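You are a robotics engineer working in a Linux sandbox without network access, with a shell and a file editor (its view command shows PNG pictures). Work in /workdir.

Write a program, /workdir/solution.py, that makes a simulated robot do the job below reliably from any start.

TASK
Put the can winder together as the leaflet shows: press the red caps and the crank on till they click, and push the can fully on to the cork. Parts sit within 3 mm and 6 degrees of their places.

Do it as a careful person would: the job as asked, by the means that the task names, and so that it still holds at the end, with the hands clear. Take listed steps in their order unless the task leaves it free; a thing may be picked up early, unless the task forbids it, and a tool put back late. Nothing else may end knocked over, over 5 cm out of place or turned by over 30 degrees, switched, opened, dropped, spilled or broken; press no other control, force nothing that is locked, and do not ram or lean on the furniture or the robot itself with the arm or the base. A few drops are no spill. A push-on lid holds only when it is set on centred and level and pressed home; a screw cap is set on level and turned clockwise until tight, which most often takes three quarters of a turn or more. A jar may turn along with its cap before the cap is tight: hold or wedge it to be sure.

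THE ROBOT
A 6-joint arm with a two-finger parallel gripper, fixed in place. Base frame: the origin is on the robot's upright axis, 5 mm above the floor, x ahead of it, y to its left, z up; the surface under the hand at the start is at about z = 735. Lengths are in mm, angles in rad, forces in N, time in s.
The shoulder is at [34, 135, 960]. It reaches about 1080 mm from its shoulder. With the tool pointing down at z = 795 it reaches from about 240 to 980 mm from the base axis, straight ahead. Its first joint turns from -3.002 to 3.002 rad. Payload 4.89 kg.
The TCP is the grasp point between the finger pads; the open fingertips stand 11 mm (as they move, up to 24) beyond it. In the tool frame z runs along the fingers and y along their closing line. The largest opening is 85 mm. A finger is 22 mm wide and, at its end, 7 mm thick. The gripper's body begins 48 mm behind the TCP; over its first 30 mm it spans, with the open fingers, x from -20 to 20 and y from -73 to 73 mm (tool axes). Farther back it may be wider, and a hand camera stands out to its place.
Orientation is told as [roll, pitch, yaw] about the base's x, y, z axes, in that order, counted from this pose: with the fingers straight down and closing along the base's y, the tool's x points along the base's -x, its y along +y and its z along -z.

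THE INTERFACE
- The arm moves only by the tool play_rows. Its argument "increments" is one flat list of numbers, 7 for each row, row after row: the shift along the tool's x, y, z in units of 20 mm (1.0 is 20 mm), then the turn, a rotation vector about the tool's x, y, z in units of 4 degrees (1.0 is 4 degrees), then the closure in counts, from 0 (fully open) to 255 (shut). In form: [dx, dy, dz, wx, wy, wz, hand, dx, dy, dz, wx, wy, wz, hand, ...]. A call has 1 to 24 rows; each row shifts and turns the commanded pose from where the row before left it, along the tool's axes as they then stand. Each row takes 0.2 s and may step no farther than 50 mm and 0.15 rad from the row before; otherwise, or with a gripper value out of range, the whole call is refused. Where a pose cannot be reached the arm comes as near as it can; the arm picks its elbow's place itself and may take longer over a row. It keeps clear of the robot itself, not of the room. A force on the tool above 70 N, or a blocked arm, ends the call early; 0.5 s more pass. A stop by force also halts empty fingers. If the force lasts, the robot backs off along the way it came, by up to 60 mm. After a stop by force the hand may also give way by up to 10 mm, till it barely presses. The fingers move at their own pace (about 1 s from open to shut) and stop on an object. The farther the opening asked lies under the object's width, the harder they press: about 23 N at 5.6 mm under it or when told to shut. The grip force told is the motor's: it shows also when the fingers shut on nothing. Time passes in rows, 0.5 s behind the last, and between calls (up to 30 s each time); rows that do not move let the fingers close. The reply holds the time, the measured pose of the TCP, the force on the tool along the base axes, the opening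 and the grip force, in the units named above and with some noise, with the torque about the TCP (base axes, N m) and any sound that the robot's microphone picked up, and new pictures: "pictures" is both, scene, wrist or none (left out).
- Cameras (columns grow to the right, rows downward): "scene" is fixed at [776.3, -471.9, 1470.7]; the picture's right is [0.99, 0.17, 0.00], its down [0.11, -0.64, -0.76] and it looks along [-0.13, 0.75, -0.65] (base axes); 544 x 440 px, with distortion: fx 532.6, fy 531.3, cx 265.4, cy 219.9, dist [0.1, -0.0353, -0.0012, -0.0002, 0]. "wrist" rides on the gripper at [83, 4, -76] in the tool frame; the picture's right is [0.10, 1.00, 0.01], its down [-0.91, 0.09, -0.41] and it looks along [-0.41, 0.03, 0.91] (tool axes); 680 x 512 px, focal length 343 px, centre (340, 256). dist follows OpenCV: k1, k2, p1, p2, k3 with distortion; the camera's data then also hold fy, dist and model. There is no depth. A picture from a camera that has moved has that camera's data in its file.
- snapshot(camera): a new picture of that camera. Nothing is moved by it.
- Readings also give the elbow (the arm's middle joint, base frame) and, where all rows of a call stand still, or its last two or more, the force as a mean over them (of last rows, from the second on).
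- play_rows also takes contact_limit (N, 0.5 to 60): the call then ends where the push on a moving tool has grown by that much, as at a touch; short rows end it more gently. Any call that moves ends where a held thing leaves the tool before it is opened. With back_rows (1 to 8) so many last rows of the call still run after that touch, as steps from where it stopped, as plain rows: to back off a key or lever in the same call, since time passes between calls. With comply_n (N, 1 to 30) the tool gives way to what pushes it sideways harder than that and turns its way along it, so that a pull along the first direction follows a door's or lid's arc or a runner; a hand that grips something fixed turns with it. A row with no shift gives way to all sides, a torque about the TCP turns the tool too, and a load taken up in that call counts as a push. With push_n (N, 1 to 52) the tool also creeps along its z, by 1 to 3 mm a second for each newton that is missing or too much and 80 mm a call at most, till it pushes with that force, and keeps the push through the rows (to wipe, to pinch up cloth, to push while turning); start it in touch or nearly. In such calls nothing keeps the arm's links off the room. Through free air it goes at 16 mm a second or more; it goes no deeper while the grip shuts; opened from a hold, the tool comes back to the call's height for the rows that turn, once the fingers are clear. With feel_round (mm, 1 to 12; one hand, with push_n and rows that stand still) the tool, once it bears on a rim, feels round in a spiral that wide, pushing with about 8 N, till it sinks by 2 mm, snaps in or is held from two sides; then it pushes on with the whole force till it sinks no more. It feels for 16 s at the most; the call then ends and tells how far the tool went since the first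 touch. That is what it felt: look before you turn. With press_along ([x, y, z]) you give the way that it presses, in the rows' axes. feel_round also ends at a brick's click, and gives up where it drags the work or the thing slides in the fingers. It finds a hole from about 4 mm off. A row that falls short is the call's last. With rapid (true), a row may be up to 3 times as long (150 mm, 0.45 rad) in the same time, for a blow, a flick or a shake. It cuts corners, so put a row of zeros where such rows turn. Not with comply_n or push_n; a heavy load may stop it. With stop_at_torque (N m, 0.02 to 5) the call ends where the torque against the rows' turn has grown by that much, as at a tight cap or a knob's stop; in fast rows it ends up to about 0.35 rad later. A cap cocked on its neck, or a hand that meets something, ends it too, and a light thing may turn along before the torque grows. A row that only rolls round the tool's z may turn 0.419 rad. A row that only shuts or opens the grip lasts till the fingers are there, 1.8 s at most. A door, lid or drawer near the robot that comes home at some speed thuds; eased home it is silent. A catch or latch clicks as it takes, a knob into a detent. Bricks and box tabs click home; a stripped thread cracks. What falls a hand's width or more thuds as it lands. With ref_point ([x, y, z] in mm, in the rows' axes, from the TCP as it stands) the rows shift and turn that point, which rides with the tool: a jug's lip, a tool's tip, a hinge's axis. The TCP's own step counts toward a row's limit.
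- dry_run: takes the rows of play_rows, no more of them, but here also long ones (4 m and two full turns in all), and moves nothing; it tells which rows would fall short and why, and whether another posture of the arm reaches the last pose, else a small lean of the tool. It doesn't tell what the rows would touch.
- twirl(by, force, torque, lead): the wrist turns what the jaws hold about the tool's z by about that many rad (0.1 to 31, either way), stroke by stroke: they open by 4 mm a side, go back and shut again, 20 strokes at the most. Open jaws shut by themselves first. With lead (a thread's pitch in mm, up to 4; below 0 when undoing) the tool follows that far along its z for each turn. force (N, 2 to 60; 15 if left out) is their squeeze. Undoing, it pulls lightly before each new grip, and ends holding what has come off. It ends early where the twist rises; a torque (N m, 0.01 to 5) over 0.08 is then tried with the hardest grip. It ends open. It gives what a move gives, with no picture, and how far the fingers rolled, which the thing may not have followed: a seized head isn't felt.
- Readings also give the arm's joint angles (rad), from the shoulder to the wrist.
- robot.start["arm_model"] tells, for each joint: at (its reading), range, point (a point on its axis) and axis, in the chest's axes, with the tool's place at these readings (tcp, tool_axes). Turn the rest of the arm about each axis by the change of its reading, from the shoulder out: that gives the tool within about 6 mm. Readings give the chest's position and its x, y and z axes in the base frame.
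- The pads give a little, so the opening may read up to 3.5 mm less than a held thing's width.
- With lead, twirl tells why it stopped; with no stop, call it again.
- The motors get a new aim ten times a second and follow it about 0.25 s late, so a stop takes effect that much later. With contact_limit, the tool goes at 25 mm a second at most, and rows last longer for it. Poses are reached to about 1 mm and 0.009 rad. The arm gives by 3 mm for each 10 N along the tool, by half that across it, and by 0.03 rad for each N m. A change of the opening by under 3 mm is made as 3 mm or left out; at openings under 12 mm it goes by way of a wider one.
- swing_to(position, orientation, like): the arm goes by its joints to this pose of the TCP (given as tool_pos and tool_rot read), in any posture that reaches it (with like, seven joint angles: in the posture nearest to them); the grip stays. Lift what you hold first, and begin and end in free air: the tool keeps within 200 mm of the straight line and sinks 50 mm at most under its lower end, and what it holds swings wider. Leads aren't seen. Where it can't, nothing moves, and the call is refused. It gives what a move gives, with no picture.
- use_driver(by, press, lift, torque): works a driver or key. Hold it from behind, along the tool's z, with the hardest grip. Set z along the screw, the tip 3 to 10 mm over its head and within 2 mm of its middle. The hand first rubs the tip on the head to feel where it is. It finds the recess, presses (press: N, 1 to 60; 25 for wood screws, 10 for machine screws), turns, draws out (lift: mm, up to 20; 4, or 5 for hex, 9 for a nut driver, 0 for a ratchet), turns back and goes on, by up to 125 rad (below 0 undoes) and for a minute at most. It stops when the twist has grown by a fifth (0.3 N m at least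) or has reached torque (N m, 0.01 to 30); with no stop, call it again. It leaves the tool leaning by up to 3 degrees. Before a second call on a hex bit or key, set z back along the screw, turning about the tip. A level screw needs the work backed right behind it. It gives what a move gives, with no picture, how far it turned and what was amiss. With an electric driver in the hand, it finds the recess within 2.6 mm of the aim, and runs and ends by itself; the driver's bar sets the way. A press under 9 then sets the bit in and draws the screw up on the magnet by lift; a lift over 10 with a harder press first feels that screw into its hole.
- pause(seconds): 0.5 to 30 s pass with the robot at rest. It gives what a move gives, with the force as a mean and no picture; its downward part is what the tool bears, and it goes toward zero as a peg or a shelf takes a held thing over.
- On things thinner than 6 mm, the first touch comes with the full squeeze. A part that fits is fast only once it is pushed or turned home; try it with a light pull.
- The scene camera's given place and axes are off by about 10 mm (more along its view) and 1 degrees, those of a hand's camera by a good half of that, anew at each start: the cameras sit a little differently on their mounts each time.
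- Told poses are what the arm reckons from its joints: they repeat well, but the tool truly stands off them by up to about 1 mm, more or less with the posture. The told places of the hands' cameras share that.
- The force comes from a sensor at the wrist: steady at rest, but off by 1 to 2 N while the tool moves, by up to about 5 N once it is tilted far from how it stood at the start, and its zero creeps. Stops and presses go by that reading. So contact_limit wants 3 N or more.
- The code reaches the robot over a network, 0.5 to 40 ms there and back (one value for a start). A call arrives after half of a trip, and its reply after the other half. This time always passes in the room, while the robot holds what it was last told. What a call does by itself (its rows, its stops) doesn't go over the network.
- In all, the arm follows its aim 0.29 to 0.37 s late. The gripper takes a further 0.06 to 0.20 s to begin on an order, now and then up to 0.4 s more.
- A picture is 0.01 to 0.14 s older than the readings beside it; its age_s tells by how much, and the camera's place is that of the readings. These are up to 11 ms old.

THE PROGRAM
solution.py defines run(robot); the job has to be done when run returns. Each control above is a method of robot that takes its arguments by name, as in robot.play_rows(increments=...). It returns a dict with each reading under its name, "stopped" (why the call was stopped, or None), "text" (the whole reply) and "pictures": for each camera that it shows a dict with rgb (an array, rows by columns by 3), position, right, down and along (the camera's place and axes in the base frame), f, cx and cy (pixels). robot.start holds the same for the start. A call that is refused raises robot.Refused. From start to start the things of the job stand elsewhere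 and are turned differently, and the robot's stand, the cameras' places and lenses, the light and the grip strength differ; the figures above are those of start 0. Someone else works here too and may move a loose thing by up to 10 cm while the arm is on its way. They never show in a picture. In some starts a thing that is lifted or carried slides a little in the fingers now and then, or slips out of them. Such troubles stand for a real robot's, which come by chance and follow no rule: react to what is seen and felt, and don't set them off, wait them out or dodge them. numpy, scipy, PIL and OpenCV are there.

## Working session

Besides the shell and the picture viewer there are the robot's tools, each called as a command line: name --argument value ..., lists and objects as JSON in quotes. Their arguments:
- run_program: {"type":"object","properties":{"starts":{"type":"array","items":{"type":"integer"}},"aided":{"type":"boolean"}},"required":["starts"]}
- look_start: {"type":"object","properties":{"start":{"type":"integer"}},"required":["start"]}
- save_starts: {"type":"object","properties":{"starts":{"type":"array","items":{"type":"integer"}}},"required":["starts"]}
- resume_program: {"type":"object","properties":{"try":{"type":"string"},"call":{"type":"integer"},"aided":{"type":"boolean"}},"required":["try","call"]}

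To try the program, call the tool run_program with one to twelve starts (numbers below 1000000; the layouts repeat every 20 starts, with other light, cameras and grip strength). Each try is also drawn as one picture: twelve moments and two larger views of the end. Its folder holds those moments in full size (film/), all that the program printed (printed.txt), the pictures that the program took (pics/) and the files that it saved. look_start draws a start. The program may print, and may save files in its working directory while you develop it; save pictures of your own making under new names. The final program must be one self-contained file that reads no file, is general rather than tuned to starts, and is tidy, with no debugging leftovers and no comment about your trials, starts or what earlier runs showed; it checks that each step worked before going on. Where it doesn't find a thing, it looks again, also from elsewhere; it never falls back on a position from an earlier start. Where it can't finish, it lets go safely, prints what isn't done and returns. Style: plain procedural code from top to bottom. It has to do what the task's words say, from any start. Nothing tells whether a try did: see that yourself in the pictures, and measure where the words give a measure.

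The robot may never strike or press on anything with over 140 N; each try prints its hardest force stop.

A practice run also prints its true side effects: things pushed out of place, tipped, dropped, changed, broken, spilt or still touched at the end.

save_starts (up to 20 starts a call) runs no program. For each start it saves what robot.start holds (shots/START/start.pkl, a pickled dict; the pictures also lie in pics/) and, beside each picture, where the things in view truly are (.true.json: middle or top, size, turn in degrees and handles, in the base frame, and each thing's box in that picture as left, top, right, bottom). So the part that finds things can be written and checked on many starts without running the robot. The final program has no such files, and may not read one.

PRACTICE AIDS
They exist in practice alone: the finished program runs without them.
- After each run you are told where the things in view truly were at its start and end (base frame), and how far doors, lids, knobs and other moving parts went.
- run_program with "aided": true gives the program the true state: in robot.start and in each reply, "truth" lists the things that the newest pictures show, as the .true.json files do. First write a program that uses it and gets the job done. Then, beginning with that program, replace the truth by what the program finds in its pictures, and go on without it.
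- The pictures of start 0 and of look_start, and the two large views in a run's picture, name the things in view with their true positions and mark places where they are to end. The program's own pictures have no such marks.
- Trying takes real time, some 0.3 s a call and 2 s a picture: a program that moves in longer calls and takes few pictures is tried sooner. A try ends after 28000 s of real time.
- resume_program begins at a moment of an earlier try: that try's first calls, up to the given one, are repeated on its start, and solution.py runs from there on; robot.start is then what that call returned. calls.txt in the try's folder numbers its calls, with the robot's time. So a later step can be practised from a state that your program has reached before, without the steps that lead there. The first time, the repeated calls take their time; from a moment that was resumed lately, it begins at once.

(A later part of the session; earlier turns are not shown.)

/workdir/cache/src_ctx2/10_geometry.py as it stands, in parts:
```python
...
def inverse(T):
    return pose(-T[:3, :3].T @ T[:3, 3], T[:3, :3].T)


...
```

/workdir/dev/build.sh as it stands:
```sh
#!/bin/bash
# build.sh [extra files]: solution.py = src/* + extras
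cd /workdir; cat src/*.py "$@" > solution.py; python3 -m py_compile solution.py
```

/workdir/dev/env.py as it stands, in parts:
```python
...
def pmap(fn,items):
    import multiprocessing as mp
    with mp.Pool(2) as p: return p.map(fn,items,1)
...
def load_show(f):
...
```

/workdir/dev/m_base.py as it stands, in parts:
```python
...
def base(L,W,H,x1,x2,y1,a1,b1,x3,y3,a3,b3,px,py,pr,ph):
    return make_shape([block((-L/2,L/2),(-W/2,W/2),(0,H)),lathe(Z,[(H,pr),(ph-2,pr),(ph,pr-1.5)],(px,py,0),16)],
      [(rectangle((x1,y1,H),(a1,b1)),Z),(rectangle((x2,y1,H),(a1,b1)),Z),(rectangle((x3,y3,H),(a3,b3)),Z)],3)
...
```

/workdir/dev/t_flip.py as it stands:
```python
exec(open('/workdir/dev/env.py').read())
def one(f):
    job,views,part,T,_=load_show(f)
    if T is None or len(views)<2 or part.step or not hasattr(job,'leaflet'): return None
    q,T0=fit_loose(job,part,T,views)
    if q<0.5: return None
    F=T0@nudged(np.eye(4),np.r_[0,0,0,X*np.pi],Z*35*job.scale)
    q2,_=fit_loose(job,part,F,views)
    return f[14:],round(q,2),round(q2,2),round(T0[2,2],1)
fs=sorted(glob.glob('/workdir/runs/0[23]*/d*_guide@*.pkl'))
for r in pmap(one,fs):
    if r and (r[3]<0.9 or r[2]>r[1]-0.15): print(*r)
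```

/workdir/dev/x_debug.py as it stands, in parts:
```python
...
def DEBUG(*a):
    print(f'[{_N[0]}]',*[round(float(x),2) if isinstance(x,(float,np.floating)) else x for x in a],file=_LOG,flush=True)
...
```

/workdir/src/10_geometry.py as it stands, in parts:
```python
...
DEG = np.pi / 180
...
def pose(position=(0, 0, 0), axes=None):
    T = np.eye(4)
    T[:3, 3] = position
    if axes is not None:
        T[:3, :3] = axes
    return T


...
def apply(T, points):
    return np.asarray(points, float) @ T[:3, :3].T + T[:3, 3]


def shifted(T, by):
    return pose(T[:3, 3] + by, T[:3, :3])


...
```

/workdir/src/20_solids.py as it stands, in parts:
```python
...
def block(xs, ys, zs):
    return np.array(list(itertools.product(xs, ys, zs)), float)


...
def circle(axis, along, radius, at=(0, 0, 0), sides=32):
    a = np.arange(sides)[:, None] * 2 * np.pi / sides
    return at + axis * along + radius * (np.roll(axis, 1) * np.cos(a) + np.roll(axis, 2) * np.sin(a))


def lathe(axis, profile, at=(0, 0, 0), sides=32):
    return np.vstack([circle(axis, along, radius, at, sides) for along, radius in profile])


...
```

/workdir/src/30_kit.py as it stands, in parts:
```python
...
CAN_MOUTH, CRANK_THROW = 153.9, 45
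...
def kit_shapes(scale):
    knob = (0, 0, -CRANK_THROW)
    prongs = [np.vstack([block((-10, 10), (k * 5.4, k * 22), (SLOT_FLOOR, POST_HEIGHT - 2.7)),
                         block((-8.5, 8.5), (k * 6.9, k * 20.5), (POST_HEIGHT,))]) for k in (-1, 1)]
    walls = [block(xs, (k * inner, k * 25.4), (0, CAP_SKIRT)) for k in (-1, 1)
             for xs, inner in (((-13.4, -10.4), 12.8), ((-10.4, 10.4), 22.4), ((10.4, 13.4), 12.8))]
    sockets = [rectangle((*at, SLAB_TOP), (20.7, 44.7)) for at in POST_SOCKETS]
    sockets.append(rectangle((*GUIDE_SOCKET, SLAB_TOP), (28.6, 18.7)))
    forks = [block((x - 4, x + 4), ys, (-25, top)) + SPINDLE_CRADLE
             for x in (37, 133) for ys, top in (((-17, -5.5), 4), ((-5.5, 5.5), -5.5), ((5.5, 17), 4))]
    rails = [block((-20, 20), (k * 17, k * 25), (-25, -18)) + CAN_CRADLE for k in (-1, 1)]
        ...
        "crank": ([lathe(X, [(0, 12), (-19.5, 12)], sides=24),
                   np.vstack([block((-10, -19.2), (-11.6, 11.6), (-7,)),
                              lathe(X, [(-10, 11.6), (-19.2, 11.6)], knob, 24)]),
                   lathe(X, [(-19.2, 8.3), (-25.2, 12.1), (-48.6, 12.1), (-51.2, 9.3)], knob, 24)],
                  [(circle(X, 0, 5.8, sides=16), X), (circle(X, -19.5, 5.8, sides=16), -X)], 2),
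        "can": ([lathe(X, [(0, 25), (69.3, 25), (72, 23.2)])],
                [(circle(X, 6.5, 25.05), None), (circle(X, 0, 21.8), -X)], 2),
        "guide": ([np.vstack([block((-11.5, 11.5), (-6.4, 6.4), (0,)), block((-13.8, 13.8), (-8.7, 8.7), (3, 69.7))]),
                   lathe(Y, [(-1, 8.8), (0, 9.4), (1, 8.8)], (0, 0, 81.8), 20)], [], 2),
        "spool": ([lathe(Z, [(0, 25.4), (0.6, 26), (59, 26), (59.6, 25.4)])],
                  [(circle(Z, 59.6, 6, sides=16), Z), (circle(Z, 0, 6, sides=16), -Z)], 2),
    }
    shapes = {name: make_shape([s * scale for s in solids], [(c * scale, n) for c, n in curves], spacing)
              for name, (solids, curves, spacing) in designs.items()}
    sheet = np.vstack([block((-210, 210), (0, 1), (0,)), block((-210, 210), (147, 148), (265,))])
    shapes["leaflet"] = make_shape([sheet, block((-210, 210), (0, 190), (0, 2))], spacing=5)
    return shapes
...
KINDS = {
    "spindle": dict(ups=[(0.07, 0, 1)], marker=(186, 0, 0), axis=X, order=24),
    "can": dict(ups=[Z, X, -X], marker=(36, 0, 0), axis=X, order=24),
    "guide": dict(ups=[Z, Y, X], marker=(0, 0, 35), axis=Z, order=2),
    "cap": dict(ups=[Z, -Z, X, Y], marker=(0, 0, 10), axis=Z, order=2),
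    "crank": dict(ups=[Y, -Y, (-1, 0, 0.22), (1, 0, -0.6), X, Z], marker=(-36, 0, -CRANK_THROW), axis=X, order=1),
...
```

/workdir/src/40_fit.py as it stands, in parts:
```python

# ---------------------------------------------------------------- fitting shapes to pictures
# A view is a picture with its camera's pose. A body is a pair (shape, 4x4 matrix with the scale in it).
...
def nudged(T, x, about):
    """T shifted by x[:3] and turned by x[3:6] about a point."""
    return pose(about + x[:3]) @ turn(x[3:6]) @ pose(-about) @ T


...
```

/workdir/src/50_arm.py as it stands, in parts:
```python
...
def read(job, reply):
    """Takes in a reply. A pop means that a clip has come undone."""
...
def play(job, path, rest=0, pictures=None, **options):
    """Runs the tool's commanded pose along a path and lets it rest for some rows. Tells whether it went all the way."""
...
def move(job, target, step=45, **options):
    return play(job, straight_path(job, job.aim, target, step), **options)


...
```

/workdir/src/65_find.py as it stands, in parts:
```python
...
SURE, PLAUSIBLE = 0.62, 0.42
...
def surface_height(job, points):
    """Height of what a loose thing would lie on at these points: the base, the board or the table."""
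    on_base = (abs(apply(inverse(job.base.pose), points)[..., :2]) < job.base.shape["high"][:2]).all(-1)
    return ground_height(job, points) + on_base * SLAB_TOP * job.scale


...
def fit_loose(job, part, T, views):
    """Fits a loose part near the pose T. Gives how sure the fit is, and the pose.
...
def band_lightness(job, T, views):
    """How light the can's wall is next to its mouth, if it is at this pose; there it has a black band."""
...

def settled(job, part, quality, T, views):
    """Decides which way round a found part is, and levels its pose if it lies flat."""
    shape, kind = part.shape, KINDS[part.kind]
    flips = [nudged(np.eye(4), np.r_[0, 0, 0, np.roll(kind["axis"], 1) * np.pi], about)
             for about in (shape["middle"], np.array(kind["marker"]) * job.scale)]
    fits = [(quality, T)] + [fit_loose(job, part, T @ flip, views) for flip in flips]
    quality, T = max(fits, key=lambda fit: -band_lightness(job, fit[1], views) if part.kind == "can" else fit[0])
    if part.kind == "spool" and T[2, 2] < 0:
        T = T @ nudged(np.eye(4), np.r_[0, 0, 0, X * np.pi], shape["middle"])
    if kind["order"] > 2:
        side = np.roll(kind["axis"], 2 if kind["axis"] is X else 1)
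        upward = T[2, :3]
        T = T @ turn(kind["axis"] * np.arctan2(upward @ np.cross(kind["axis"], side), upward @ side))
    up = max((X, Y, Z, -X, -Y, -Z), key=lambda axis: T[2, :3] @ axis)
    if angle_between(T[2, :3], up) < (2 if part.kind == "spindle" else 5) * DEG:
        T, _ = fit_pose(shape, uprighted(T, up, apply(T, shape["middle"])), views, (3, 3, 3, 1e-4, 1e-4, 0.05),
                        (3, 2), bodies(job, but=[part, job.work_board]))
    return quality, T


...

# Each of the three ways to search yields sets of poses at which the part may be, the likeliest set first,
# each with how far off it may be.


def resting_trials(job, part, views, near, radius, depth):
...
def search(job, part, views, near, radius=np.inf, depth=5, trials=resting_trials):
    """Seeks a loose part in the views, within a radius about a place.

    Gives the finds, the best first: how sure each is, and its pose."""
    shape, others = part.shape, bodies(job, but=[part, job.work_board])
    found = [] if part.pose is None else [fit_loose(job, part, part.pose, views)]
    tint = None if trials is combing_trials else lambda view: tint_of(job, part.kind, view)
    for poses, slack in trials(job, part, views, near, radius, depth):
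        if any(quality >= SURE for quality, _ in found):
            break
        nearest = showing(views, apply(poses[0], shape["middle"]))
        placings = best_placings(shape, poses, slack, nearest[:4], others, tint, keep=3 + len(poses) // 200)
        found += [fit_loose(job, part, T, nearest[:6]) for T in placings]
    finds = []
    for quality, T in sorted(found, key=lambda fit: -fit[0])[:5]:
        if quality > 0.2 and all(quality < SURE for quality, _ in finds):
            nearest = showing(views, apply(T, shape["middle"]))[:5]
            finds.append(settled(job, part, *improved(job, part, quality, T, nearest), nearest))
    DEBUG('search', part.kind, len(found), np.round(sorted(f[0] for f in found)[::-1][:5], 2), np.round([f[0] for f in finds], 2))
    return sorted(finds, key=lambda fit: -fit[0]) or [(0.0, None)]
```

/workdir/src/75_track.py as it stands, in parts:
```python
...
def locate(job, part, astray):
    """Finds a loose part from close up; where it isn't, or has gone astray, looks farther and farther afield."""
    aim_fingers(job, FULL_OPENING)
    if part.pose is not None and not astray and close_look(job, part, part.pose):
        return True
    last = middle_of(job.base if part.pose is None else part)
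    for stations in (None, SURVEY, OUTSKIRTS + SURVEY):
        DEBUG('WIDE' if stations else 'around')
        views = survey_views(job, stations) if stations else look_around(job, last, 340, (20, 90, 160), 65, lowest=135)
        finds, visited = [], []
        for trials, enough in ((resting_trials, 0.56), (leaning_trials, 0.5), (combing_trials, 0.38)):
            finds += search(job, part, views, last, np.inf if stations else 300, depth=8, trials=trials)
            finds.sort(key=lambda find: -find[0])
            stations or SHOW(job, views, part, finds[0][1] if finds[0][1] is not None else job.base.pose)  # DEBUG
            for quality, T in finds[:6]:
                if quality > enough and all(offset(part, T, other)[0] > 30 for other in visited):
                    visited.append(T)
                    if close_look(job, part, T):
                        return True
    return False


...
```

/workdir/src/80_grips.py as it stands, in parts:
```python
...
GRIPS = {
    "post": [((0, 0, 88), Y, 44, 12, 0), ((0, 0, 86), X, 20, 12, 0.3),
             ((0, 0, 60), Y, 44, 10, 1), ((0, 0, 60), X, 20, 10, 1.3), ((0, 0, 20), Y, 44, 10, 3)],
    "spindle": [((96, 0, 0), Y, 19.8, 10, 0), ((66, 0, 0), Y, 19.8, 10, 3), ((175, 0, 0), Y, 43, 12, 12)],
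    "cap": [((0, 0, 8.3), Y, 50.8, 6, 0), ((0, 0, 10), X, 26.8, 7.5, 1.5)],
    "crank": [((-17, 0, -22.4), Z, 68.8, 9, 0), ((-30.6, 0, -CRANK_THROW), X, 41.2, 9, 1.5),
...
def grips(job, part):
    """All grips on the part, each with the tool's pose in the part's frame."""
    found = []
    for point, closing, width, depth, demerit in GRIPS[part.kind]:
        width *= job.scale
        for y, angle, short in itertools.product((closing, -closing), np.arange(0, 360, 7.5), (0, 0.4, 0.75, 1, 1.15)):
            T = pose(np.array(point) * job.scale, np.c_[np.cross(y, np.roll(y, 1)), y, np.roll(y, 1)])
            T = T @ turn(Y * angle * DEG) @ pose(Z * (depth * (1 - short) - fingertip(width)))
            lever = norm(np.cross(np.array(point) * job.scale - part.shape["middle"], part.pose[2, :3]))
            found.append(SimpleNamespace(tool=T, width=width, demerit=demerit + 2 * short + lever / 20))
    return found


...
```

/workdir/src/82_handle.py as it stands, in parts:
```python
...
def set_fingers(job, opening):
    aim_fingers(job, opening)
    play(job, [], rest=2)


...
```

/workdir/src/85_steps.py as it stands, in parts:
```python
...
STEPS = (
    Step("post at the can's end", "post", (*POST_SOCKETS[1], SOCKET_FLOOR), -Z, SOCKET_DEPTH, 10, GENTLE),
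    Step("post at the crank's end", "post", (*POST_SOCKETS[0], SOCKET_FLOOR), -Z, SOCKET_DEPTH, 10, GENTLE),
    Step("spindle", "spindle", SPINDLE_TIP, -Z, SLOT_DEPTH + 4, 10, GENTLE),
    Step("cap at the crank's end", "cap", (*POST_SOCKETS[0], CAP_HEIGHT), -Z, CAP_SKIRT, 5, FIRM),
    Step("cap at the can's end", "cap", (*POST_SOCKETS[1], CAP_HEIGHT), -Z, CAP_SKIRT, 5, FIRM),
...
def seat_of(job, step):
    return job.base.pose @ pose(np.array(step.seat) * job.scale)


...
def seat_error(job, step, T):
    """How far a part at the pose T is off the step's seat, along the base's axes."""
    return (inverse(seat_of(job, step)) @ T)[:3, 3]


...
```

View /workdir/view/a.png

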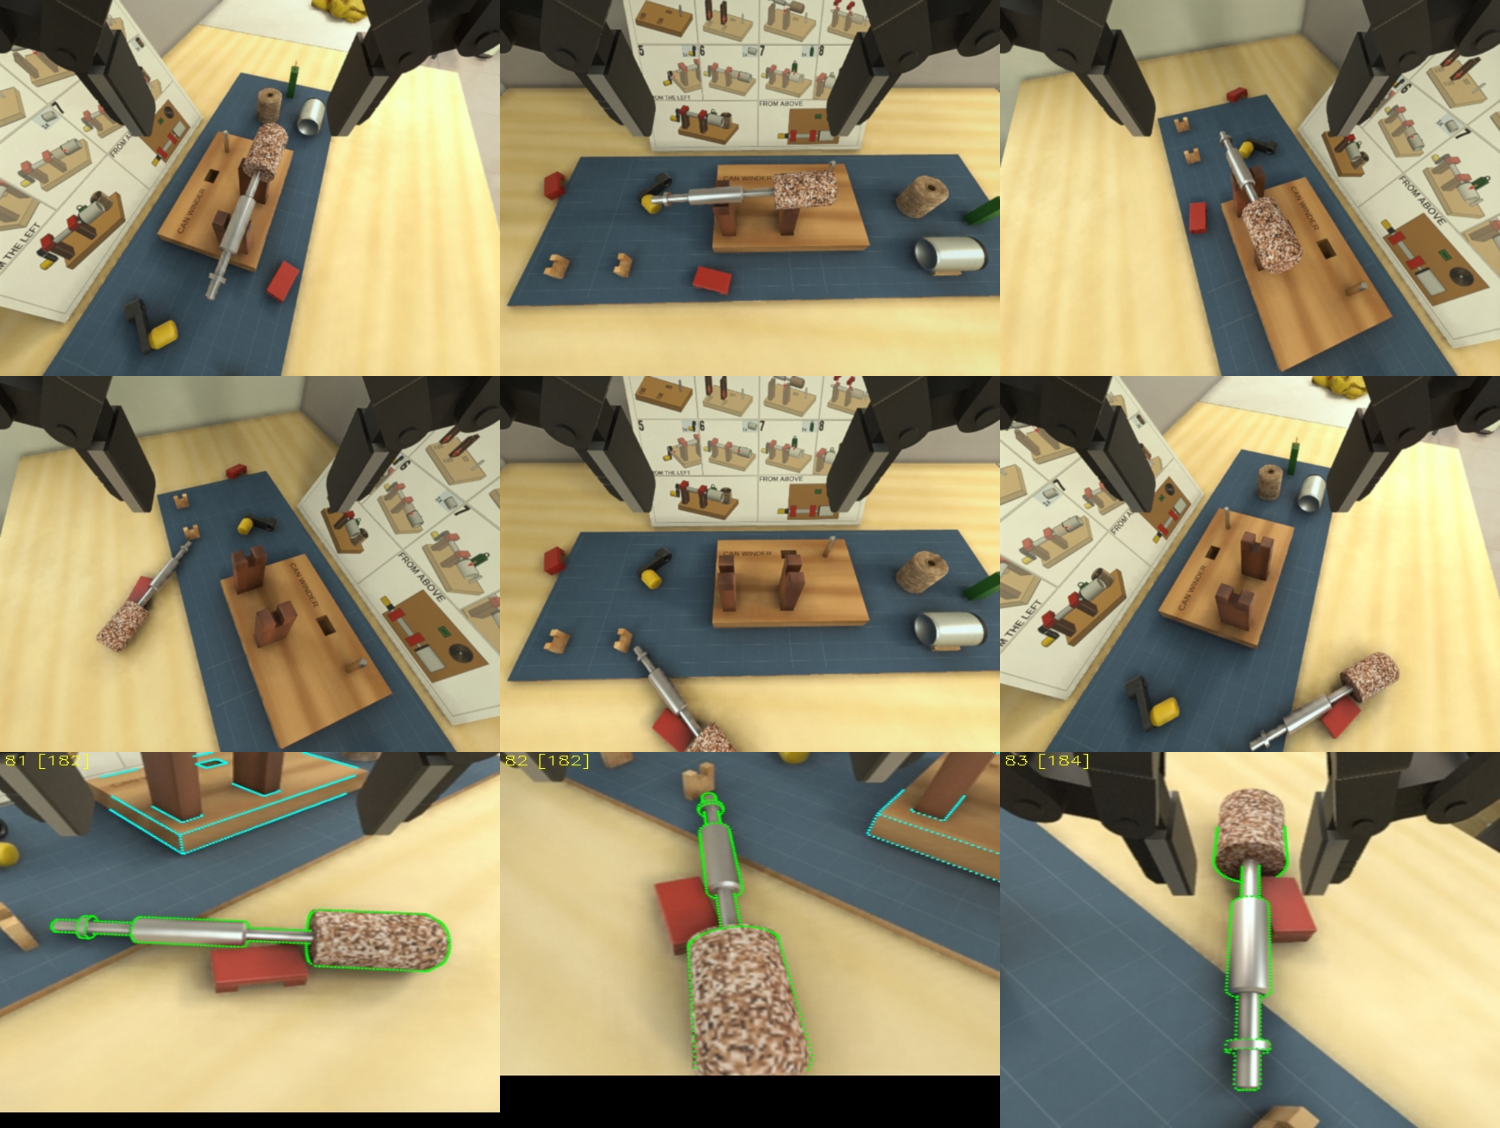

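```bash
cd /workdir && python3 - <<'E'
import sys; sys.path.insert(0,'dev'); from ed import *
sub('''# Each of the three ways to search yields sets of poses at which the part may be, the likeliest set first,
# each with how far off it may be.

''','''# Each of the four ways to search yields sets of poses at which the part may be, the likeliest set first,
# each with how far off it may be.


def perched_trials(job, part, views, near, radius, depth):
    """The part fallen on to its seat, or caught just above it."""
    for step in STEPS:
        if step.kind == part.kind and all(other.step is not step for other in job.things):
            turns = block((0,), (-10, 0, 10), (-20, -10, 0, 10, 20)) * DEG
            poses = [seat_of(job, step) @ nudged(np.eye(4), np.r_[0, 0, height, by], part.shape["middle"])
                     for height in range(0, 36, 7) for by in turns]
            yield poses, 15 + 0.7 * part.shape["radius"]

''')
sub('''        for trials, enough in ((resting_trials, 0.56), (leaning_trials, 0.5), (combing_trials, 0.38)):
            finds += search(job, part, views, last, np.inf if stations else 300, depth=8, trials=trials)
''','''        for trials, enough in ((perched_trials, SURE), (resting_trials, 0.56), (leaning_trials, 0.5),
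                               (combing_trials, 0.38)):
            finds += search(job, part, views, last, np.inf if stations else 300, depth=8, trials=trials)
''')
sub('''    found = []
    for point, closing, width, depth, demerit in GRIPS[part.kind]:
        width *= job.scale
        for y, angle, short in itertools.product((closing, -closing), np.arange(0, 360, 7.5), (0, 0.4, 0.75, 1, 1.15)):
''','''    found, shorts = [], (0, 0.4, 0.75, 1, 1.15) if KINDS[part.kind]["order"] <= 2 else (0, 0.35, 0.65)
    for point, closing, width, depth, demerit in GRIPS[part.kind]:
        width *= job.scale
        for y, angle, short in itertools.product((closing, -closing), np.arange(0, 360, 7.5), shorts):
''')
sub('''    """All grips on the part, each with the tool's pose in the part's frame."""
''','''    """All grips on the part, each with the tool's pose in the part's frame.

    The fingers may stop short of their depth, but on a round part they must reach beyond the middle."""
''')
sub('''lathe(Y, [(-1, 8.8), (0, 9.4), (1, 8.8)], (0, 0, 81.8), 20)], [], 2),''',
'''lathe(Y, [(-1, 8.8), (0, 9.4), (1, 8.8)], eyelet, 20)],
                  [(circle(Y, k, 6.7, eyelet, 20), k * Y) for k in (-1, 1)], 2),''')
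sub('''    knob = (0, 0, -CRANK_THROW)
''','''    knob, eyelet = (0, 0, -CRANK_THROW), (0, 0, 81.8)
''')
sub('''    fits = [(quality, T)] + [fit_loose(job, part, T @ flip, views) for flip in flips]
''','''    on_its_foot = part.kind == "guide" and T[2, 2] > 0.9
    fits = [(quality, T)] + [fit_loose(job, part, T @ flip, views) for flip in flips if not on_its_foot]
''')
E
python3 dev/t_flip.py
cat > dev/t_perch.py <<'E'
exec(open('/workdir/dev/env.py').read())
import re
def one(f):
    job,views,part,T,_=load_show(f)
    if len(views)<3 or part.step or not hasattr(job,'leaflet'): return None
    t=time.time(); part.pose=None
    q,T=search(job,part,views,job.base.pose[:3,3],trials=perched_trials)[0]
    st=[s for s in STEPS if s.kind==part.kind and all(o.step is not s for o in job.things)][0]
    return f[14:],round(q,2),T is not None and np.round(seat_error(job,st,T)),round(time.time()-t,1)
fs=[]
for r in sorted(glob.glob('/workdir/runs/03[01]*')):
    for m in re.finditer(r'\[(\d+)\] around\n\[(\d+)\] search (\w+)',open(r+'/log.txt').read()):
        fs+=sorted(glob.glob(f'{r}/d*_{m[3]}@{m[2]}.pkl'))[:1]
R=[r for r in pmap(one,fs) if r]
print(len(R),np.mean([r[-1] for r in R]))
for r in R:
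    if r[1]>0.36: print(*r)
E
python3 dev/t_perch.py
```

```text
031_start2000/d197_guide@540.pkl 0.8 0.67 0.0
031_start2000/d199_guide@542.pkl 0.81 0.63 -0.0
031_start2000/d204_guide@559.pkl 0.86 0.74 -0.0
031_start2000/d206_guide@561.pkl 0.82 0.69 -0.0
031_start2002/d129_guide@453.pkl 0.51 0.54 0.6
031_start2002/d132_guide@453.pkl 0.7 0.77 -0.6
031_start2002/d134_guide@455.pkl 0.68 0.73 -0.6
031_start2002/d139_guide@471.pkl 0.63 0.75 -0.0
031_start2002/d141_guide@473.pkl 0.6 0.66 -0.0
031_start2002/d149_guide@623.pkl 0.82 0.73 0.1
031_start2002/d151_guide@625.pkl 0.66 0.61 0.1
031_start2004/d129_guide@465.pkl 0.79 0.8 1.0
031_start2004/d131_guide@467.pkl 0.75 0.75 1.0
58 4.0120689655172415
031_start2000/d012_post@53.pkl 0.9 [35.  8. -4.] 2.6
031_start2000/d018_post@66.pkl 0.46 [-13. -22. 133.] 4.3
031_start2000/d031_spindle@110.pkl 0.77 [-51.  -9.  13.] 4.0
031_start2000/d086_spindle@197.pkl 0.45 [-26.  55.  -4.] 9.7
031_start2000/d092_spindle@212.pkl 0.44 [-8. 57. -4.] 9.3
031_start2000/d098_spindle@226.pkl 0.48 [-4. 54. -4.] 12.2
031_start2000/d104_spindle@238.pkl 0.37 [-51.  78. -18.] 8.1
031_start2000/d110_spindle@251.pkl 0.46 [-7. 58. -6.] 10.8
031_start2000/d116_spindle@264.pkl 0.4 [-25.  -7.  23.] 9.6
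031_start2000/d224_spool@622.pkl 0.49 [-49. -34.  33.] 6.0
031_start2002/d005_post@28.pkl 0.41 [  1. -68. 110.] 14.4
031_start2002/d018_post@66.pkl 0.72 [  0.   1. 107.] 2.7
031_start2004/d129_guide@465.pkl 0.79 [ 1.  1. 12.] 2.0
031_start2005/d012_post@51.pkl 0.73 [  0.  -0. 107.] 2.0
031_start2005/d023_spindle@71.pkl 0.37 [76.  8. 60.] 4.9
031_start2005/d123_spool@400.pkl 0.39 [-32. -31.  39.] 4.3
031_start2015/d005_post@25.pkl 0.79 [ 27. -26.  16.] 2.3
031_start2015/d053_post@113.pkl 0.5 [46. 17.  3.] 2.2
```

```bash
cd /workdir && python3 - <<'E'
import sys; sys.path.insert(0,'dev'); from ed import *
sub('''    on_its_foot = part.kind == "guide" and T[2, 2] > 0.9
    fits = [(quality, T)] + [fit_loose(job, part, T @ flip, views) for flip in flips if not on_its_foot]
    quality, T = max(fits, key=lambda fit: -band_lightness(job, fit[1], views) if part.kind == "can" else fit[0])
''','''    fits = [(quality, T)] + [fit_loose(job, part, T @ flip, views) for flip in flips]
    quality, T = max(fits, key=lambda fit: merit_of_way_round(job, part, *fit, views))
''')
sub('''def settled(job, part, quality, T, views):
''','''def merit_of_way_round(job, part, quality, T, views):
    """The can's ends differ by its band. A post or the guide is hardly head first in the surface."""
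    if part.kind == "can":
        return -band_lightness(job, T, views)
    head = apply(T, 0.92 * part.shape["high"] * Z)
    return quality - 0.2 * (part.kind in ("post", "guide") and head[2] < surface_height(job, head) - 5)


def settled(job, part, quality, T, views):
''')
E
python3 dev/t_perch.py; cat dev/t_survey.py
```

```text
58 3.829310344827586
031_start2000/d012_post@53.pkl 0.9 [35.  8. -4.] 2.6
031_start2000/d018_post@66.pkl 0.46 [-13. -22. 133.] 4.3
031_start2000/d031_spindle@110.pkl 0.77 [-51.  -9.  13.] 4.0
031_start2000/d086_spindle@197.pkl 0.45 [-26.  55.  -4.] 9.0
031_start2000/d092_spindle@212.pkl 0.44 [-8. 57. -4.] 8.4
031_start2000/d098_spindle@226.pkl 0.48 [-4. 54. -4.] 10.4
031_start2000/d104_spindle@238.pkl 0.37 [-51.  78. -18.] 6.8
031_start2000/d110_spindle@251.pkl 0.46 [-7. 58. -6.] 8.9
031_start2000/d116_spindle@264.pkl 0.4 [-25.  -7.  23.] 8.2
031_start2000/d224_spool@622.pkl 0.49 [-49. -34.  33.] 5.2
031_start2002/d005_post@28.pkl 0.41 [  1. -68. 110.] 13.9
031_start2002/d018_post@66.pkl 0.72 [ 0.  1. -1.] 2.5
031_start2004/d129_guide@465.pkl 0.79 [ 1.  1. 12.] 2.1
031_start2005/d012_post@51.pkl 0.73 [ 0. -0. -0.] 2.0
031_start2005/d023_spindle@71.pkl 0.37 [76.  8. 60.] 5.3
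031_start2005/d123_spool@400.pkl 0.39 [-32. -31.  39.] 4.2
031_start2015/d005_post@25.pkl 0.79 [ 27. -26.  16.] 2.2
031_start2015/d053_post@113.pkl 0.5 [46. 17.  3.] 2.2
from replay import *
import env,re
def one(run):
    L=[]; env.DEBUG=lambda *a:L.append(a); env.SURVEY=env.SURVEY[:9]
    st=int(run.split('start')[1]); job=survey_job(run)
    print(run,' '.join(f"{a[1][:3]}{max(a[4],default=0):.2f}"+(f'({a[2]})' if a[2]>12 else '') for a in L if a[0]=='search').replace('0.','.'),[middle_of(t).round().astype(int).tolist() for t in job.things if t.kind=='post' and t.pose is not None],flush=True)
if __name__=='__main__': pmap(one,[d.split('/')[-1] for a in sys.argv[1:] for d in sorted(glob.glob(f'/workdir/runs/{a}*'))])
```

```bash
cd /workdir && cat > dev/x_drop2.py <<'E'

_push_home=push_home; _dropped2=[]
def push_home(job, step, part, target, extra=0):
    rng=np.random.default_rng(int(abs(job.robot.start['pictures']['wrist']['f'])*10)+13*STEPS.index(step) if step.kind=='post' else int(abs(job.robot.start['pictures']['wrist']['f'])*10)+11*len(step.name)+ord(step.name[2]))
    if job.held is part and step.name not in _dropped2 and rng.random()<0.6:
        move(job,shifted(job.aim,np.r_[rng.normal(0,2,2),rng.uniform(0,25)]),step=10,rest=1)
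        DEBUG('DROP',step.kind,apply(inverse(job.base.pose)@job.tool@job.hold,job.held.shape['middle']))
        set_fingers(job,job.width+9); play(job,[],rest=3); _dropped2.append(step.name)
        return False
    _dropped2.append(step.name)
    return _push_home(job,step,part,target,extra)
E
dev/build.sh dev/x_debug.py dev/x_drop2.py; python3 dev/t_survey.py 029 2>&1 | tail -12
```

```text
029_start214 spi.78 can.69 gui.75 cap.67 cap.71 cra.66 spo.83 pos.79 pos.81 [[616, -51, 808], [724, 15, 808]]
029_start212 spi.72 can.67 gui.77 cap.66 cap.68(15) cra.64 spo.89 pos.70 pos.78 [[883, 331, 789], [954, 317, 789]]
029_start216 spi.81 can.79 gui.78 cap.68 cap.67 cra.75 spo.87 pos.79 pos.64 [[1029, 112, 799], [831, 7, 799]]
029_start215 spi.73 can.71 gui.61 cap.70 cap.67 cra.74 spo.86 pos.80 pos.75 [[519, 531, 803], [335, 455, 803]]
029_start217 spi.84 can.82 gui.81 cap.70 cap.76 cra.72 spo.80 pos.79 pos.80 [[860, 205, 807], [570, 260, 807]]
029_start218 spi.72 can.70 gui.76 cap.69 cap.68 cra.69 spo.87 pos.86(15) pos.65(15) [[842, -427, 740], [368, -291, 738]]
029_start219 spi.81 can.75 gui.66 cap.71 cap.71 cra.69 spo.81 pos.76 pos.82 [[903, 115, 811], [811, 70, 811]]
029_start220 spi.76 can.74 gui.74 cap.73 cap.73 cra.69 spo.89 pos.86 pos.80 [[974, 36, 784], [601, 251, 792]]
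029_start223 spi.70 can.64 gui.63 cap.63 cap.71 cra.71 spo.78 pos.68 pos.65 [[762, 132, 801], [1050, -39, 750]]
029_start231 spi.70 can.78 gui.75 cap.71 cap.71 cra.74 spo.85 pos.79 pos.83 [[830, 109, 809], [522, 143, 757]]
```

run_program --starts '[2035,2021,2023,2026,2029,2031]' --aided true

```text
start 2035: the program ran to its end; ended at 875 s after 394 calls; force stops 0; side effects: none; picture: runs/032_start2035/film.png
truly, at the start (base frame, mm): slotted post middle [518.0, 531.0, 803.0], turned -76.0 degrees; slotted post middle [335.0, 455.0, 803.0], turned -172.0 degrees; winder spindle middle [6.0, 518.0, 776.0], turned -97.0 degrees; edged can middle [486.0, 466.0, 776.0], turned 83.0 degrees; twine spool middle [442.0, 531.0, 781.0], turned 142.0 degrees; green twine guide middle [578.0, 523.0, 796.0], turned 101.0 degrees; red post cap middle [14.0, 452.0, 757.0], turned -47.0 degrees; red post cap middle [-143.0, 607.0, 752.0], turned 94.0 degrees; crank middle [76.0, 631.0, 764.0], turned 24.0 degrees
truly, at the end (base frame, mm): slotted post middle [182.0, 554.0, 814.0], turned 173.0 degrees; slotted post middle [265.0, 544.0, 814.0], turned 173.0 degrees; winder spindle middle [250.0, 546.0, 851.0], turned 83.0 degrees; edged can middle [323.0, 537.0, 851.0], turned -103.0 degrees; twine spool middle [348.0, 612.0, 809.0], turned 140.0 degrees; green twine guide middle [289.0, 622.0, 807.0], turned 173.0 degrees; red post cap middle [182.0, 554.0, 864.0], turned -7.0 degrees; red post cap middle [265.0, 544.0, 864.0], turned -7.0 degrees; crank middle [139.0, 560.0, 830.0], turned 78.0 degrees; winder base middle [274.0, 580.0, 791.0], turned -7.0 degrees; blue work board middle [264.0, 572.0, 763.0], turned -7.0 degrees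; can winder leaflet middle [321.0, 812.0, 877.0], turned -7.0 degrees
The can winder is assembled.

start 2021: the program ran to its end; ended at 1170 s after 517 calls; force stops 0; side effects: none; picture: runs/032_start2021/film.png
truly, at the start (base frame, mm): slotted post middle [768.0, 151.0, 800.0], turned 129.0 degrees; slotted post middle [618.0, 125.0, 751.0], turned 89.0 degrees; winder spindle middle [332.0, 530.0, 773.0], turned -130.0 degrees; edged can middle [704.0, 222.0, 773.0], turned 50.0 degrees; twine spool middle [719.0, 309.0, 778.0], turned -55.0 degrees; green twine guide middle [806.0, 171.0, 793.0], turned 118.0 degrees; red post cap middle [393.0, 579.0, 758.0], turned -17.0 degrees; red post cap middle [399.0, 740.0, 758.0], turned 119.0 degrees; crank middle [463.0, 584.0, 761.0], turned 10.0 degrees; winder base middle [591.0, 434.0, 788.0], turned -40.0 degrees; blue work board middle [577.0, 433.0, 760.0], turned -40.0 degrees
truly, at the end (base frame, mm): slotted post middle [563.0, 409.0, 811.0], turned 140.0 degrees; slotted post middle [498.0, 464.0, 811.0], turned -40.0 degrees; winder spindle middle [551.0, 419.0, 848.0], turned -130.0 degrees; edged can middle [608.0, 372.0, 848.0], turned 50.0 degrees; twine spool middle [670.0, 420.0, 806.0], turned -86.0 degrees; green twine guide middle [626.0, 462.0, 804.0], turned 140.0 degrees; red post cap middle [498.0, 464.0, 861.0], turned -40.0 degrees; red post cap middle [563.0, 409.0, 861.0], turned 140.0 degrees; crank middle [466.0, 491.0, 827.0], turned -127.0 degrees; winder base middle [591.0, 434.0, 788.0], turned -40.0 degrees; blue work board middle [577.0, 433.0, 760.0], turned -40.0 degrees; can winder leaflet middle [765.0, 602.0, 874.0], turned -41.0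 degrees
The can winder is assembled.

start 2023: the program ran to its end; ended at 1336 s after 444 calls; force stops 0; side effects: none; picture: runs/032_start2023/film.png
truly, at the start (base frame, mm): slotted post middle [1051.0, -37.0, 750.0], turned -59.0 degrees; slotted post middle [763.0, 131.0, 801.0], turned 125.0 degrees; winder spindle middle [470.0, 430.0, 773.0], turned -126.0 degrees; edged can middle [820.0, 61.0, 773.0], turned 43.0 degrees; twine spool middle [855.0, 214.0, 778.0], turned 53.0 degrees; green twine guide middle [928.0, 13.0, 793.0], turned 17.0 degrees; red post cap middle [498.0, 603.0, 757.0], turned 124.0 degrees; red post cap middle [631.0, 533.0, 757.0], turned -117.0 degrees; crank middle [593.0, 471.0, 761.0], turned -178.0 degrees
truly, at the end (base frame, mm): slotted post middle [632.0, 342.0, 812.0], turned -47.0 degrees; slotted post middle [690.0, 278.0, 812.0], turned 133.0 degrees; winder spindle middle [679.0, 290.0, 850.0], turned -137.0 degrees; edged can middle [820.0, 61.0, 773.0], turned 43.0 degrees; twine spool middle [855.0, 214.0, 778.0], turned 53.0 degrees; green twine guide middle [928.0, 13.0, 793.0], turned 17.0 degrees; red post cap middle [623.0, 349.0, 880.0], turned -47.0 degrees; red post cap middle [632.0, 342.0, 864.0], turned 132.0 degrees; crank middle [593.0, 471.0, 761.0], turned -178.0 degrees; winder base middle [722.0, 300.0, 788.0], turned -47.0 degrees; blue work board middle [708.0, 301.0, 759.0], turned -47.0 degrees; can winder leaflet middle [895.0, 474.0, 873.0], turned -47.0 degrees
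Not done: cap at the can's end; crank; can; twine guide; spool

start 2026: the program ran to its end; ended at 811 s after 392 calls; force stops 0; side effects: none; picture: runs/032_start2026/film.png
truly, at the start (base frame, mm): slotted post middle [935.0, 238.0, 807.0], turned -94.0 degrees; slotted post middle [947.0, 306.0, 807.0], turned 49.0 degrees; winder spindle middle [356.0, 573.0, 778.0], turned -128.0 degrees; edged can middle [765.0, 262.0, 778.0], turned 52.0 degrees; twine spool middle [831.0, 380.0, 783.0], turned -108.0 degrees; green twine guide middle [853.0, 255.0, 799.0], turned -137.0 degrees; red post cap middle [333.0, 692.0, 762.0], turned 53.0 degrees; red post cap middle [486.0, 547.0, 762.0], turned -10.0 degrees; crank middle [482.0, 659.0, 765.0], turned 137.0 degrees
truly, at the end (base frame, mm): slotted post middle [606.0, 455.0, 819.0], turned -38.0 degrees; slotted post middle [535.0, 510.0, 819.0], turned -38.0 degrees; winder spindle middle [593.0, 465.0, 858.0], turned 52.0 degrees; edged can middle [655.0, 417.0, 858.0], turned -127.0 degrees; twine spool middle [719.0, 470.0, 813.0], turned -119.0 degrees; green twine guide middle [671.0, 513.0, 811.0], turned -38.0 degrees; red post cap middle [606.0, 455.0, 872.0], turned -38.0 degrees; red post cap middle [535.0, 510.0, 872.0], turned 142.0 degrees; crank middle [499.0, 539.0, 835.0], turned 49.0 degrees; winder base middle [635.0, 483.0, 794.0], turned -38.0 degrees; blue work board middle [621.0, 481.0, 764.0], turned -38.0 degrees; can winder leaflet middle [778.0, 682.0, 877.0], turned -38.0 degrees
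The can winder is assembled.

start 2029: the program ran to its end; ended at 725 s after 365 calls; force stops 0; side effects: none; picture: runs/032_start2029/film.png
truly, at the start (base frame, mm): slotted post middle [764.0, 73.0, 788.0], turned -107.0 degrees; slotted post middle [823.0, 184.0, 788.0], turned 146.0 degrees; winder spindle middle [332.0, 488.0, 762.0], turned 47.0 degrees; edged can middle [689.0, 167.0, 762.0], turned 47.0 degrees; twine spool middle [708.0, 260.0, 767.0], turned 143.0 degrees; green twine guide middle [773.0, 159.0, 781.0], turned -53.0 degrees; red post cap middle [345.0, 571.0, 747.0], turned 33.0 degrees; red post cap middle [417.0, 628.0, 747.0], turned 121.0 degrees; crank middle [454.0, 526.0, 750.0], turned 1.0 degrees; winder base middle [584.0, 382.0, 776.0], turned -43.0 degrees; blue work board middle [571.0, 382.0, 748.0], turned -43.0 degrees; can winder leaflet middle [741.0, 566.0, 863.0], turned -44.0 degrees
truly, at the end (base frame, mm): slotted post middle [556.0, 359.0, 800.0], turned 137.0 degrees; slotted post middle [494.0, 415.0, 800.0], turned 137.0 degrees; winder spindle middle [544.0, 370.0, 836.0], turned 47.0 degrees; edged can middle [598.0, 320.0, 836.0], turned -134.0 degrees; twine spool middle [663.0, 364.0, 794.0], turned 133.0 degrees; green twine guide middle [620.0, 408.0, 793.0], turned -42.0 degrees; red post cap middle [494.0, 415.0, 849.0], turned -43.0 degrees; red post cap middle [556.0, 359.0, 849.0], turned -42.0 degrees; crank middle [463.0, 445.0, 815.0], turned -127.0 degrees; winder base middle [584.0, 382.0, 776.0], turned -43.0 degrees; blue work board middle [571.0, 382.0, 748.0], turned -43.0 degrees; can winder leaflet middle [741.0, 566.0, 863.0], turned -44.0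 degrees
The can winder is assembled.

start 2031: the program ran to its end; ended at 5881 s after 853 calls; force stops 0; side effects: none; picture: runs/032_start2031/film.png
truly, at the start (base frame, mm): slotted post middle [524.0, 141.0, 757.0], turned 30.0 degrees; slotted post middle [831.0, 109.0, 808.0], turned 140.0 degrees; winder spindle middle [324.0, 507.0, 780.0], turned -134.0 degrees; edged can middle [689.0, 159.0, 780.0], turned 46.0 degrees; twine spool middle [768.0, 328.0, 785.0], turned 33.0 degrees; green twine guide middle [796.0, 148.0, 801.0], turned -76.0 degrees; red post cap middle [347.0, 636.0, 764.0], turned -5.0 degrees; red post cap middle [463.0, 677.0, 764.0], turned 10.0 degrees; crank middle [464.0, 556.0, 767.0], turned 41.0 degrees; blue work board middle [572.0, 388.0, 766.0], turned -44.0 degrees; winder base middle [586.0, 388.0, 795.0], turned -44.0 degrees
truly, at the end (base frame, mm): slotted post middle [516.0, 401.0, 813.0], turned 136.0 degrees; slotted post middle [557.0, 362.0, 820.0], turned 136.0 degrees; winder spindle middle [324.0, 507.0, 780.0], turned -134.0 degrees; edged can middle [689.0, 159.0, 780.0], turned 46.0 degrees; twine spool middle [768.0, 328.0, 785.0], turned 33.0 degrees; green twine guide middle [796.0, 148.0, 801.0], turned -76.0 degrees; red post cap middle [347.0, 636.0, 764.0], turned -5.0 degrees; red post cap middle [463.0, 677.0, 764.0], turned 10.0 degrees; crank middle [464.0, 556.0, 767.0], turned 41.0 degrees; winder base middle [586.0, 388.0, 795.0], turned -44.0 degrees; blue work board middle [572.0, 388.0, 766.0], turned -44.0 degrees; can winder leaflet middle [750.0, 570.0, 880.0], turned -44.0 degrees
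Not done: post at the crank's end; spindle; cap at the crank's end; cap at the can's end; crank; can; twine guide; spool
```

```bash
cd /workdir && python3 dev/brief.py 032 | cut -c1-900; grep -c "out of reach" runs/032*/replies.txt; awk -F'[][]' '$2>=10 && $2<=125' runs/032_start2031/log.txt | grep -v '] push\|search' | cut -c1-140 | tail -60
```

```text
032_start2021 |pos h@19(12,0d) TOUCHED@21 DROPpos@28 NH@30 NH@41 TOUCHED@44 h@46(1,4d) TOUCHED@48 h@70(5,0d) |pos DROPpos@94 NH@96 LOSTpos@98 stop@104 h@133(0,0d,q0.59) |spi |cap 33Ns |cap DROPcap@222 NH@224 LOSTcap@226 stop@232 LOSTcap@243 stop@249 LOSTcap@256 stop@262 stop@278 16Ns |cra loc@324:.7 DROPcra@345 NH@347 LOSTcra@349 2Ns |can DROPcan@397 NH@399 LOSTcan@401 6N TU@438 |gui h@462(4,0d) |spo DROPspo@499 NH@501 LOSTspo@503 |Non 
     pos 0,0,0 pos -1,0,0 spi -1,0,1 cap -1,0,1 cap 0,0,1 cra -1,0,1 can -1,1,1 gui -1,1,1 spo -1,1,1 >> OK
032_start2023 |pos DROPpos@24 NH@26 h@30(28,0d) |pos stop@49 |spi |cap h@121(3,0d) DROPcap@126 NH@128 LOSTcap@130 loc@136:.56 loc@139:.59 loc@143:.22 loc@145:.54 loc@148:.7 loc@152:.37 WIDE@152 loc@164:.0 WIDE@164 loc@183:.0 TOUCHED@195 TOUCHED@199 TOUCHED@203 TOUCHED@223 13N NH@238 10N NH@257 12N NH@279 11N NH@295 13N NH@317 7N NH@327 12Ns chk@356cap |cap loc@358:.75 loc@361:.0 loc@366:.48 loc@369:.0 WIDE@369 loc@381:.0 WIDE@381 chk@401cap |cap loc@403:.76 loc@406:.38 loc@411:.42 WIDE@411 loc@423:.0 WIDE@423 chk@443cap |cap 
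     pos -1,0,-1 pos 0,1,-1 spi -1,0,-1 cap 0,1,1 cap -87,1,1 cra -78,60,-68 can 186,-52,-78 gui 341,-88,-12 spo 81,-1,-29 >> Not done: cap at the can's end; crank; can; twine guide; spool
032_start2026 |pos DROPpos@24 NH@26 h@30(27,0d) |pos |spi DROPspi@88 NH@90 LOSTspi@92 |cap h@132(3,0d) 24Ns |cap DROPcap@166 NH@168 LOSTcap@170 16Ns |cra 3Ns |can DROPcan@248 NH@250 LOSTcan@252 6N TU@294 |gui DROPgui@322 NH@324 h@328(25,0d) |spo DROPspo@378 NH@380 LOSTspo@382 |Non 
     pos -1,0,0 pos 0,0,0 spi -1,0,0 cap 0,0,1 cap -1,0,1 cra -2,0,0 can -1,0,0 gui 0,0,0 spo -1,0,0 >> OK
032_start2029 |pos |pos DROPpos@49 NH@51 LOSTpos@53 h@70(1,0d,q0.4) NH@84 h@87(5,8d,q0.53) |spi DROPspi@121 NH@123 LOSTspi@125 |cap 18N PRESScap@158 25Ns |cap 19N PRESScap@205 20Ns |cra 2Ns |can 5N TU@296 |gui |spo |Non 
     pos 0,1,0 pos 0,1,0 spi -2,1,0 cap 0,1,1 cap 0,1,1 cra -1,2,0 can -2,1,0 gui 0,1,1 spo 0,1,0 >> OK
032_start2031 |pos h@19(2,1d) DROPpos@21 NH@23 h@27(9,1d,q0.36) NH@33 NH@43 NH@53 h@56(11,1d,q0.42) TOUCHED@59 h@61(10,1d,q0.51) |pos h@107(6,0d) DROPpos@112 NH@114 LOSTpos@116 loc@122:.59 loc@125:.61 loc@129:.59 loc@131:.52 loc@134:.54 loc@138:.6 loc@140:.59 loc@143:.62 loc@147:.57 loc@149:.58 loc@152:.52 loc@156:.57 loc@158:.52 loc@161:.54 loc@165:.5 WIDE@165 loc@177:.53 loc@180:.52 loc@184:.58 loc@186:.49 loc@189:.59 loc@193:.54 loc@196:.4 loc@199:.51 loc@202:.54 loc@206:.6 WIDE@206 loc@225:.53 loc@228:.64 loc@232:.57 loc@234:.59 loc@237:.55 loc@241:.57 loc@243:.54 loc@246:.54 loc@250:.66 |pos loc@255:.45 loc@258:.44 loc@262:.58 stop@267 pre@268:0.3 loc@273:.54 loc@276:.5 loc@280:.62 loc@282:.55 loc@285:.53 loc@289:.58 loc@291:.54 loc@294:.55 loc@298:.54 WIDE@298 loc@313:.56 loc@317:.58 stop@319 pre@320:0.38 loc@325:.7 pre@326:0.21 loc@331:.63 stop@331 MISGRASP@340 loc@346:.63 loc@349
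     pos 2,0,-1 pos 34,-1,-8 spi -250,-59,-79 cap -197,160,-108 cap -285,160,-108 cra -68,74,-70 can 177,-52,-79 gui 308,-69,-12 spo 99,43,-30 >> Not done: post at the crank's end; spindle; cap at the crank's end; cap at the can's end; crank; can; twine guide; spool
032_start2035 |pos DROPpos@24 NH@26 LOSTpos@28 |pos LOSTpos@62 |spi DROPspi@105 NH@107 LOSTspi@109 |cap DROPcap@132 NH@134 LOSTcap@136 h@152(2,5d) 38Ns |cap DROPcap@190 NH@192 LOSTcap@194 18Ns |cra DROPcra@239 NH@241 LOSTcra@243 2Ns TU@278 |can h@303(6,4d) 7N TU@327 |gui |spo |Non 
     pos 0,1,0 pos 1,1,0 spi 0,1,1 cap 1,1,1 cap 0,1,1 cra -1,2,1 can 0,1,1 gui 1,0,1 spo -1,1,1 >> OK
runs/032_start2021/replies.txt:0
runs/032_start2023/replies.txt:0
runs/032_start2026/replies.txt:0
runs/032_start2029/replies.txt:0
runs/032_start2031/replies.txt:0
runs/032_start2035/replies.txt:0
[10] sighting 0.88 [585.41 396.48 765.55] -44.13
[10] sighting 0.94 [587.82 389.16 765.69] -44.13
[10] sighting 0.95 [588.86 392.71 763.38] -44.22
[10] sighting 0.89 [584.29 388.49 765.68] -44.14
[10] sighting 0.93 [584.39 387.68 765.45] -44.14
[10] sighting 0.92 [588.52 388.73 767.48] -44.21
[10] sighting 0.93 [590.23 384.97 766.87] -44.21
[10] calibrate 8 0.92 [ 0.01 -0.62 -5.9   2.15] [ 0.18 -0.27  0.1 ]
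[10] leaflet 0.83 [0.26 1.18 3.64]
[10] ===== post at the can's end
[12] locate post 2 0.87 [0.6 0.1]
[12] plan True (np.float64(0.18674450093230585), np.float64(43.06490525293797))
[13] pregrasp 0.84 [0.3 0. ]
[14] at grasp [0.01 0.17 0.  ] [0.  0.2 0.2]
[16] closed 43.2 43.06 59.0 [-0.05  0.21  0.43]
[19] hold 0.33 0.72 [ 0.4  -0.19  2.14] [ 0.07  0.59 -0.01]
[19] base 0.97 1 [-0.19 -0.29 -0.  ] -0.01
[21] DROP post [ -4.46 -38.24  93.76]
[23] NOT HOME post at the can's end
[27] hold 0.32 0.36 [0.77 0.07 8.58] [0.05 0.91 0.01]
[27] base 0.94 1 [0.01 0.04 0.21] 0.03
[30] stopped stopped in row 3: the force on the tool changed by as much a
[33] NOT HOME post at the can's end
[40] stopped stopped in row 3: the force on the tool changed by as much a
[43] NOT HOME post at the can's end
[50] stopped stopped in row 3: the force on the tool changed by as much a
[53] NOT HOME post at the can's end
[56] hold 0.33 0.42 [-0.67 -0.32 10.86] [ 0.22 -0.76 -0.06]
[56] base 0.97 1 [-0.04  0.13 -0.06] 0.01
[58] stopped stopped in row 2: the force on the tool changed by as much a
[59] TOUCHED
[61] hold 0.33 0.51 [-0.94 -0.46  9.6 ] [ 0.17 -1.3  -0.02]
[61] base 0.29 5 [ 67.14 -79.43   0.04] 1.18
[63] stopped stopped in row 9: the force on the tool changed by as much a
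[65] around
[70] locate post 2 0.82 [0.2 0.4]
[70] plan True (np.float64(0.146349337694888), np.float64(43.06490525293797))
[71] pregrasp 0.86 [0.3 0. ]
[74] at grasp [ 0.19 -0.11  0.57] [ 0.3  0.2 -0.1]
[76] closed 43.2 43.06 58.7 [0.44 0.09 0.15]
[79] hold 0.33 0.71 [ 0.17 -0.13  0.09] [-0.08  0.36 -0.  ]
[79] base 0.98 1 [ 0.04 -0.17  0.03] -0.03
[94] base 0.89 1 [-0.11  0.19 -0.1 ] -0.02
[94] check post at the can's end 0.78 1.0 [-0.56  0.07 -0.5 ] [-0.07  0.08  0.02]
[94] FINAL pos 0,0,-1 pos 88,0,-1 spi -250,-59,-79 cap -197,159,-108 cap -285,159,-108 cra -68,74,-70 can 177,-52,-79 gui 308,-69,-12 spo 99
[94] askew? [-0.42] 0 0.0
[94] ===== post at the crank's end
[96] locate post 2 0.84 [1.  0.1]
[96] plan True (np.float64(10.088435831301117), np.float64(43.06490525293797))
[97] pregrasp 0.88 [0.5 0.1]
[102] at grasp [-0.49 -0.46  0.27] [0.2 0.3 0.5]
[104] closed 43.2 43.06 58.3 [0.27 0.28 0.78]
[107] hold 0.35 0.64 [ 2.75 -0.25  5.63] [ 0.05  0.42 -0.02]
[107] base 0.88 1 [-0.13  0.13  0.03] -0.02
[112] DROP post [-93.08 -41.88 111.93]
[114] NOT HOME post at the crank's end
[116] LOST post None
[117] around
[122] locate post 2 0.59 [23.4 24.7]
[125] locate post 3 0.61 [135.  178.6]
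```

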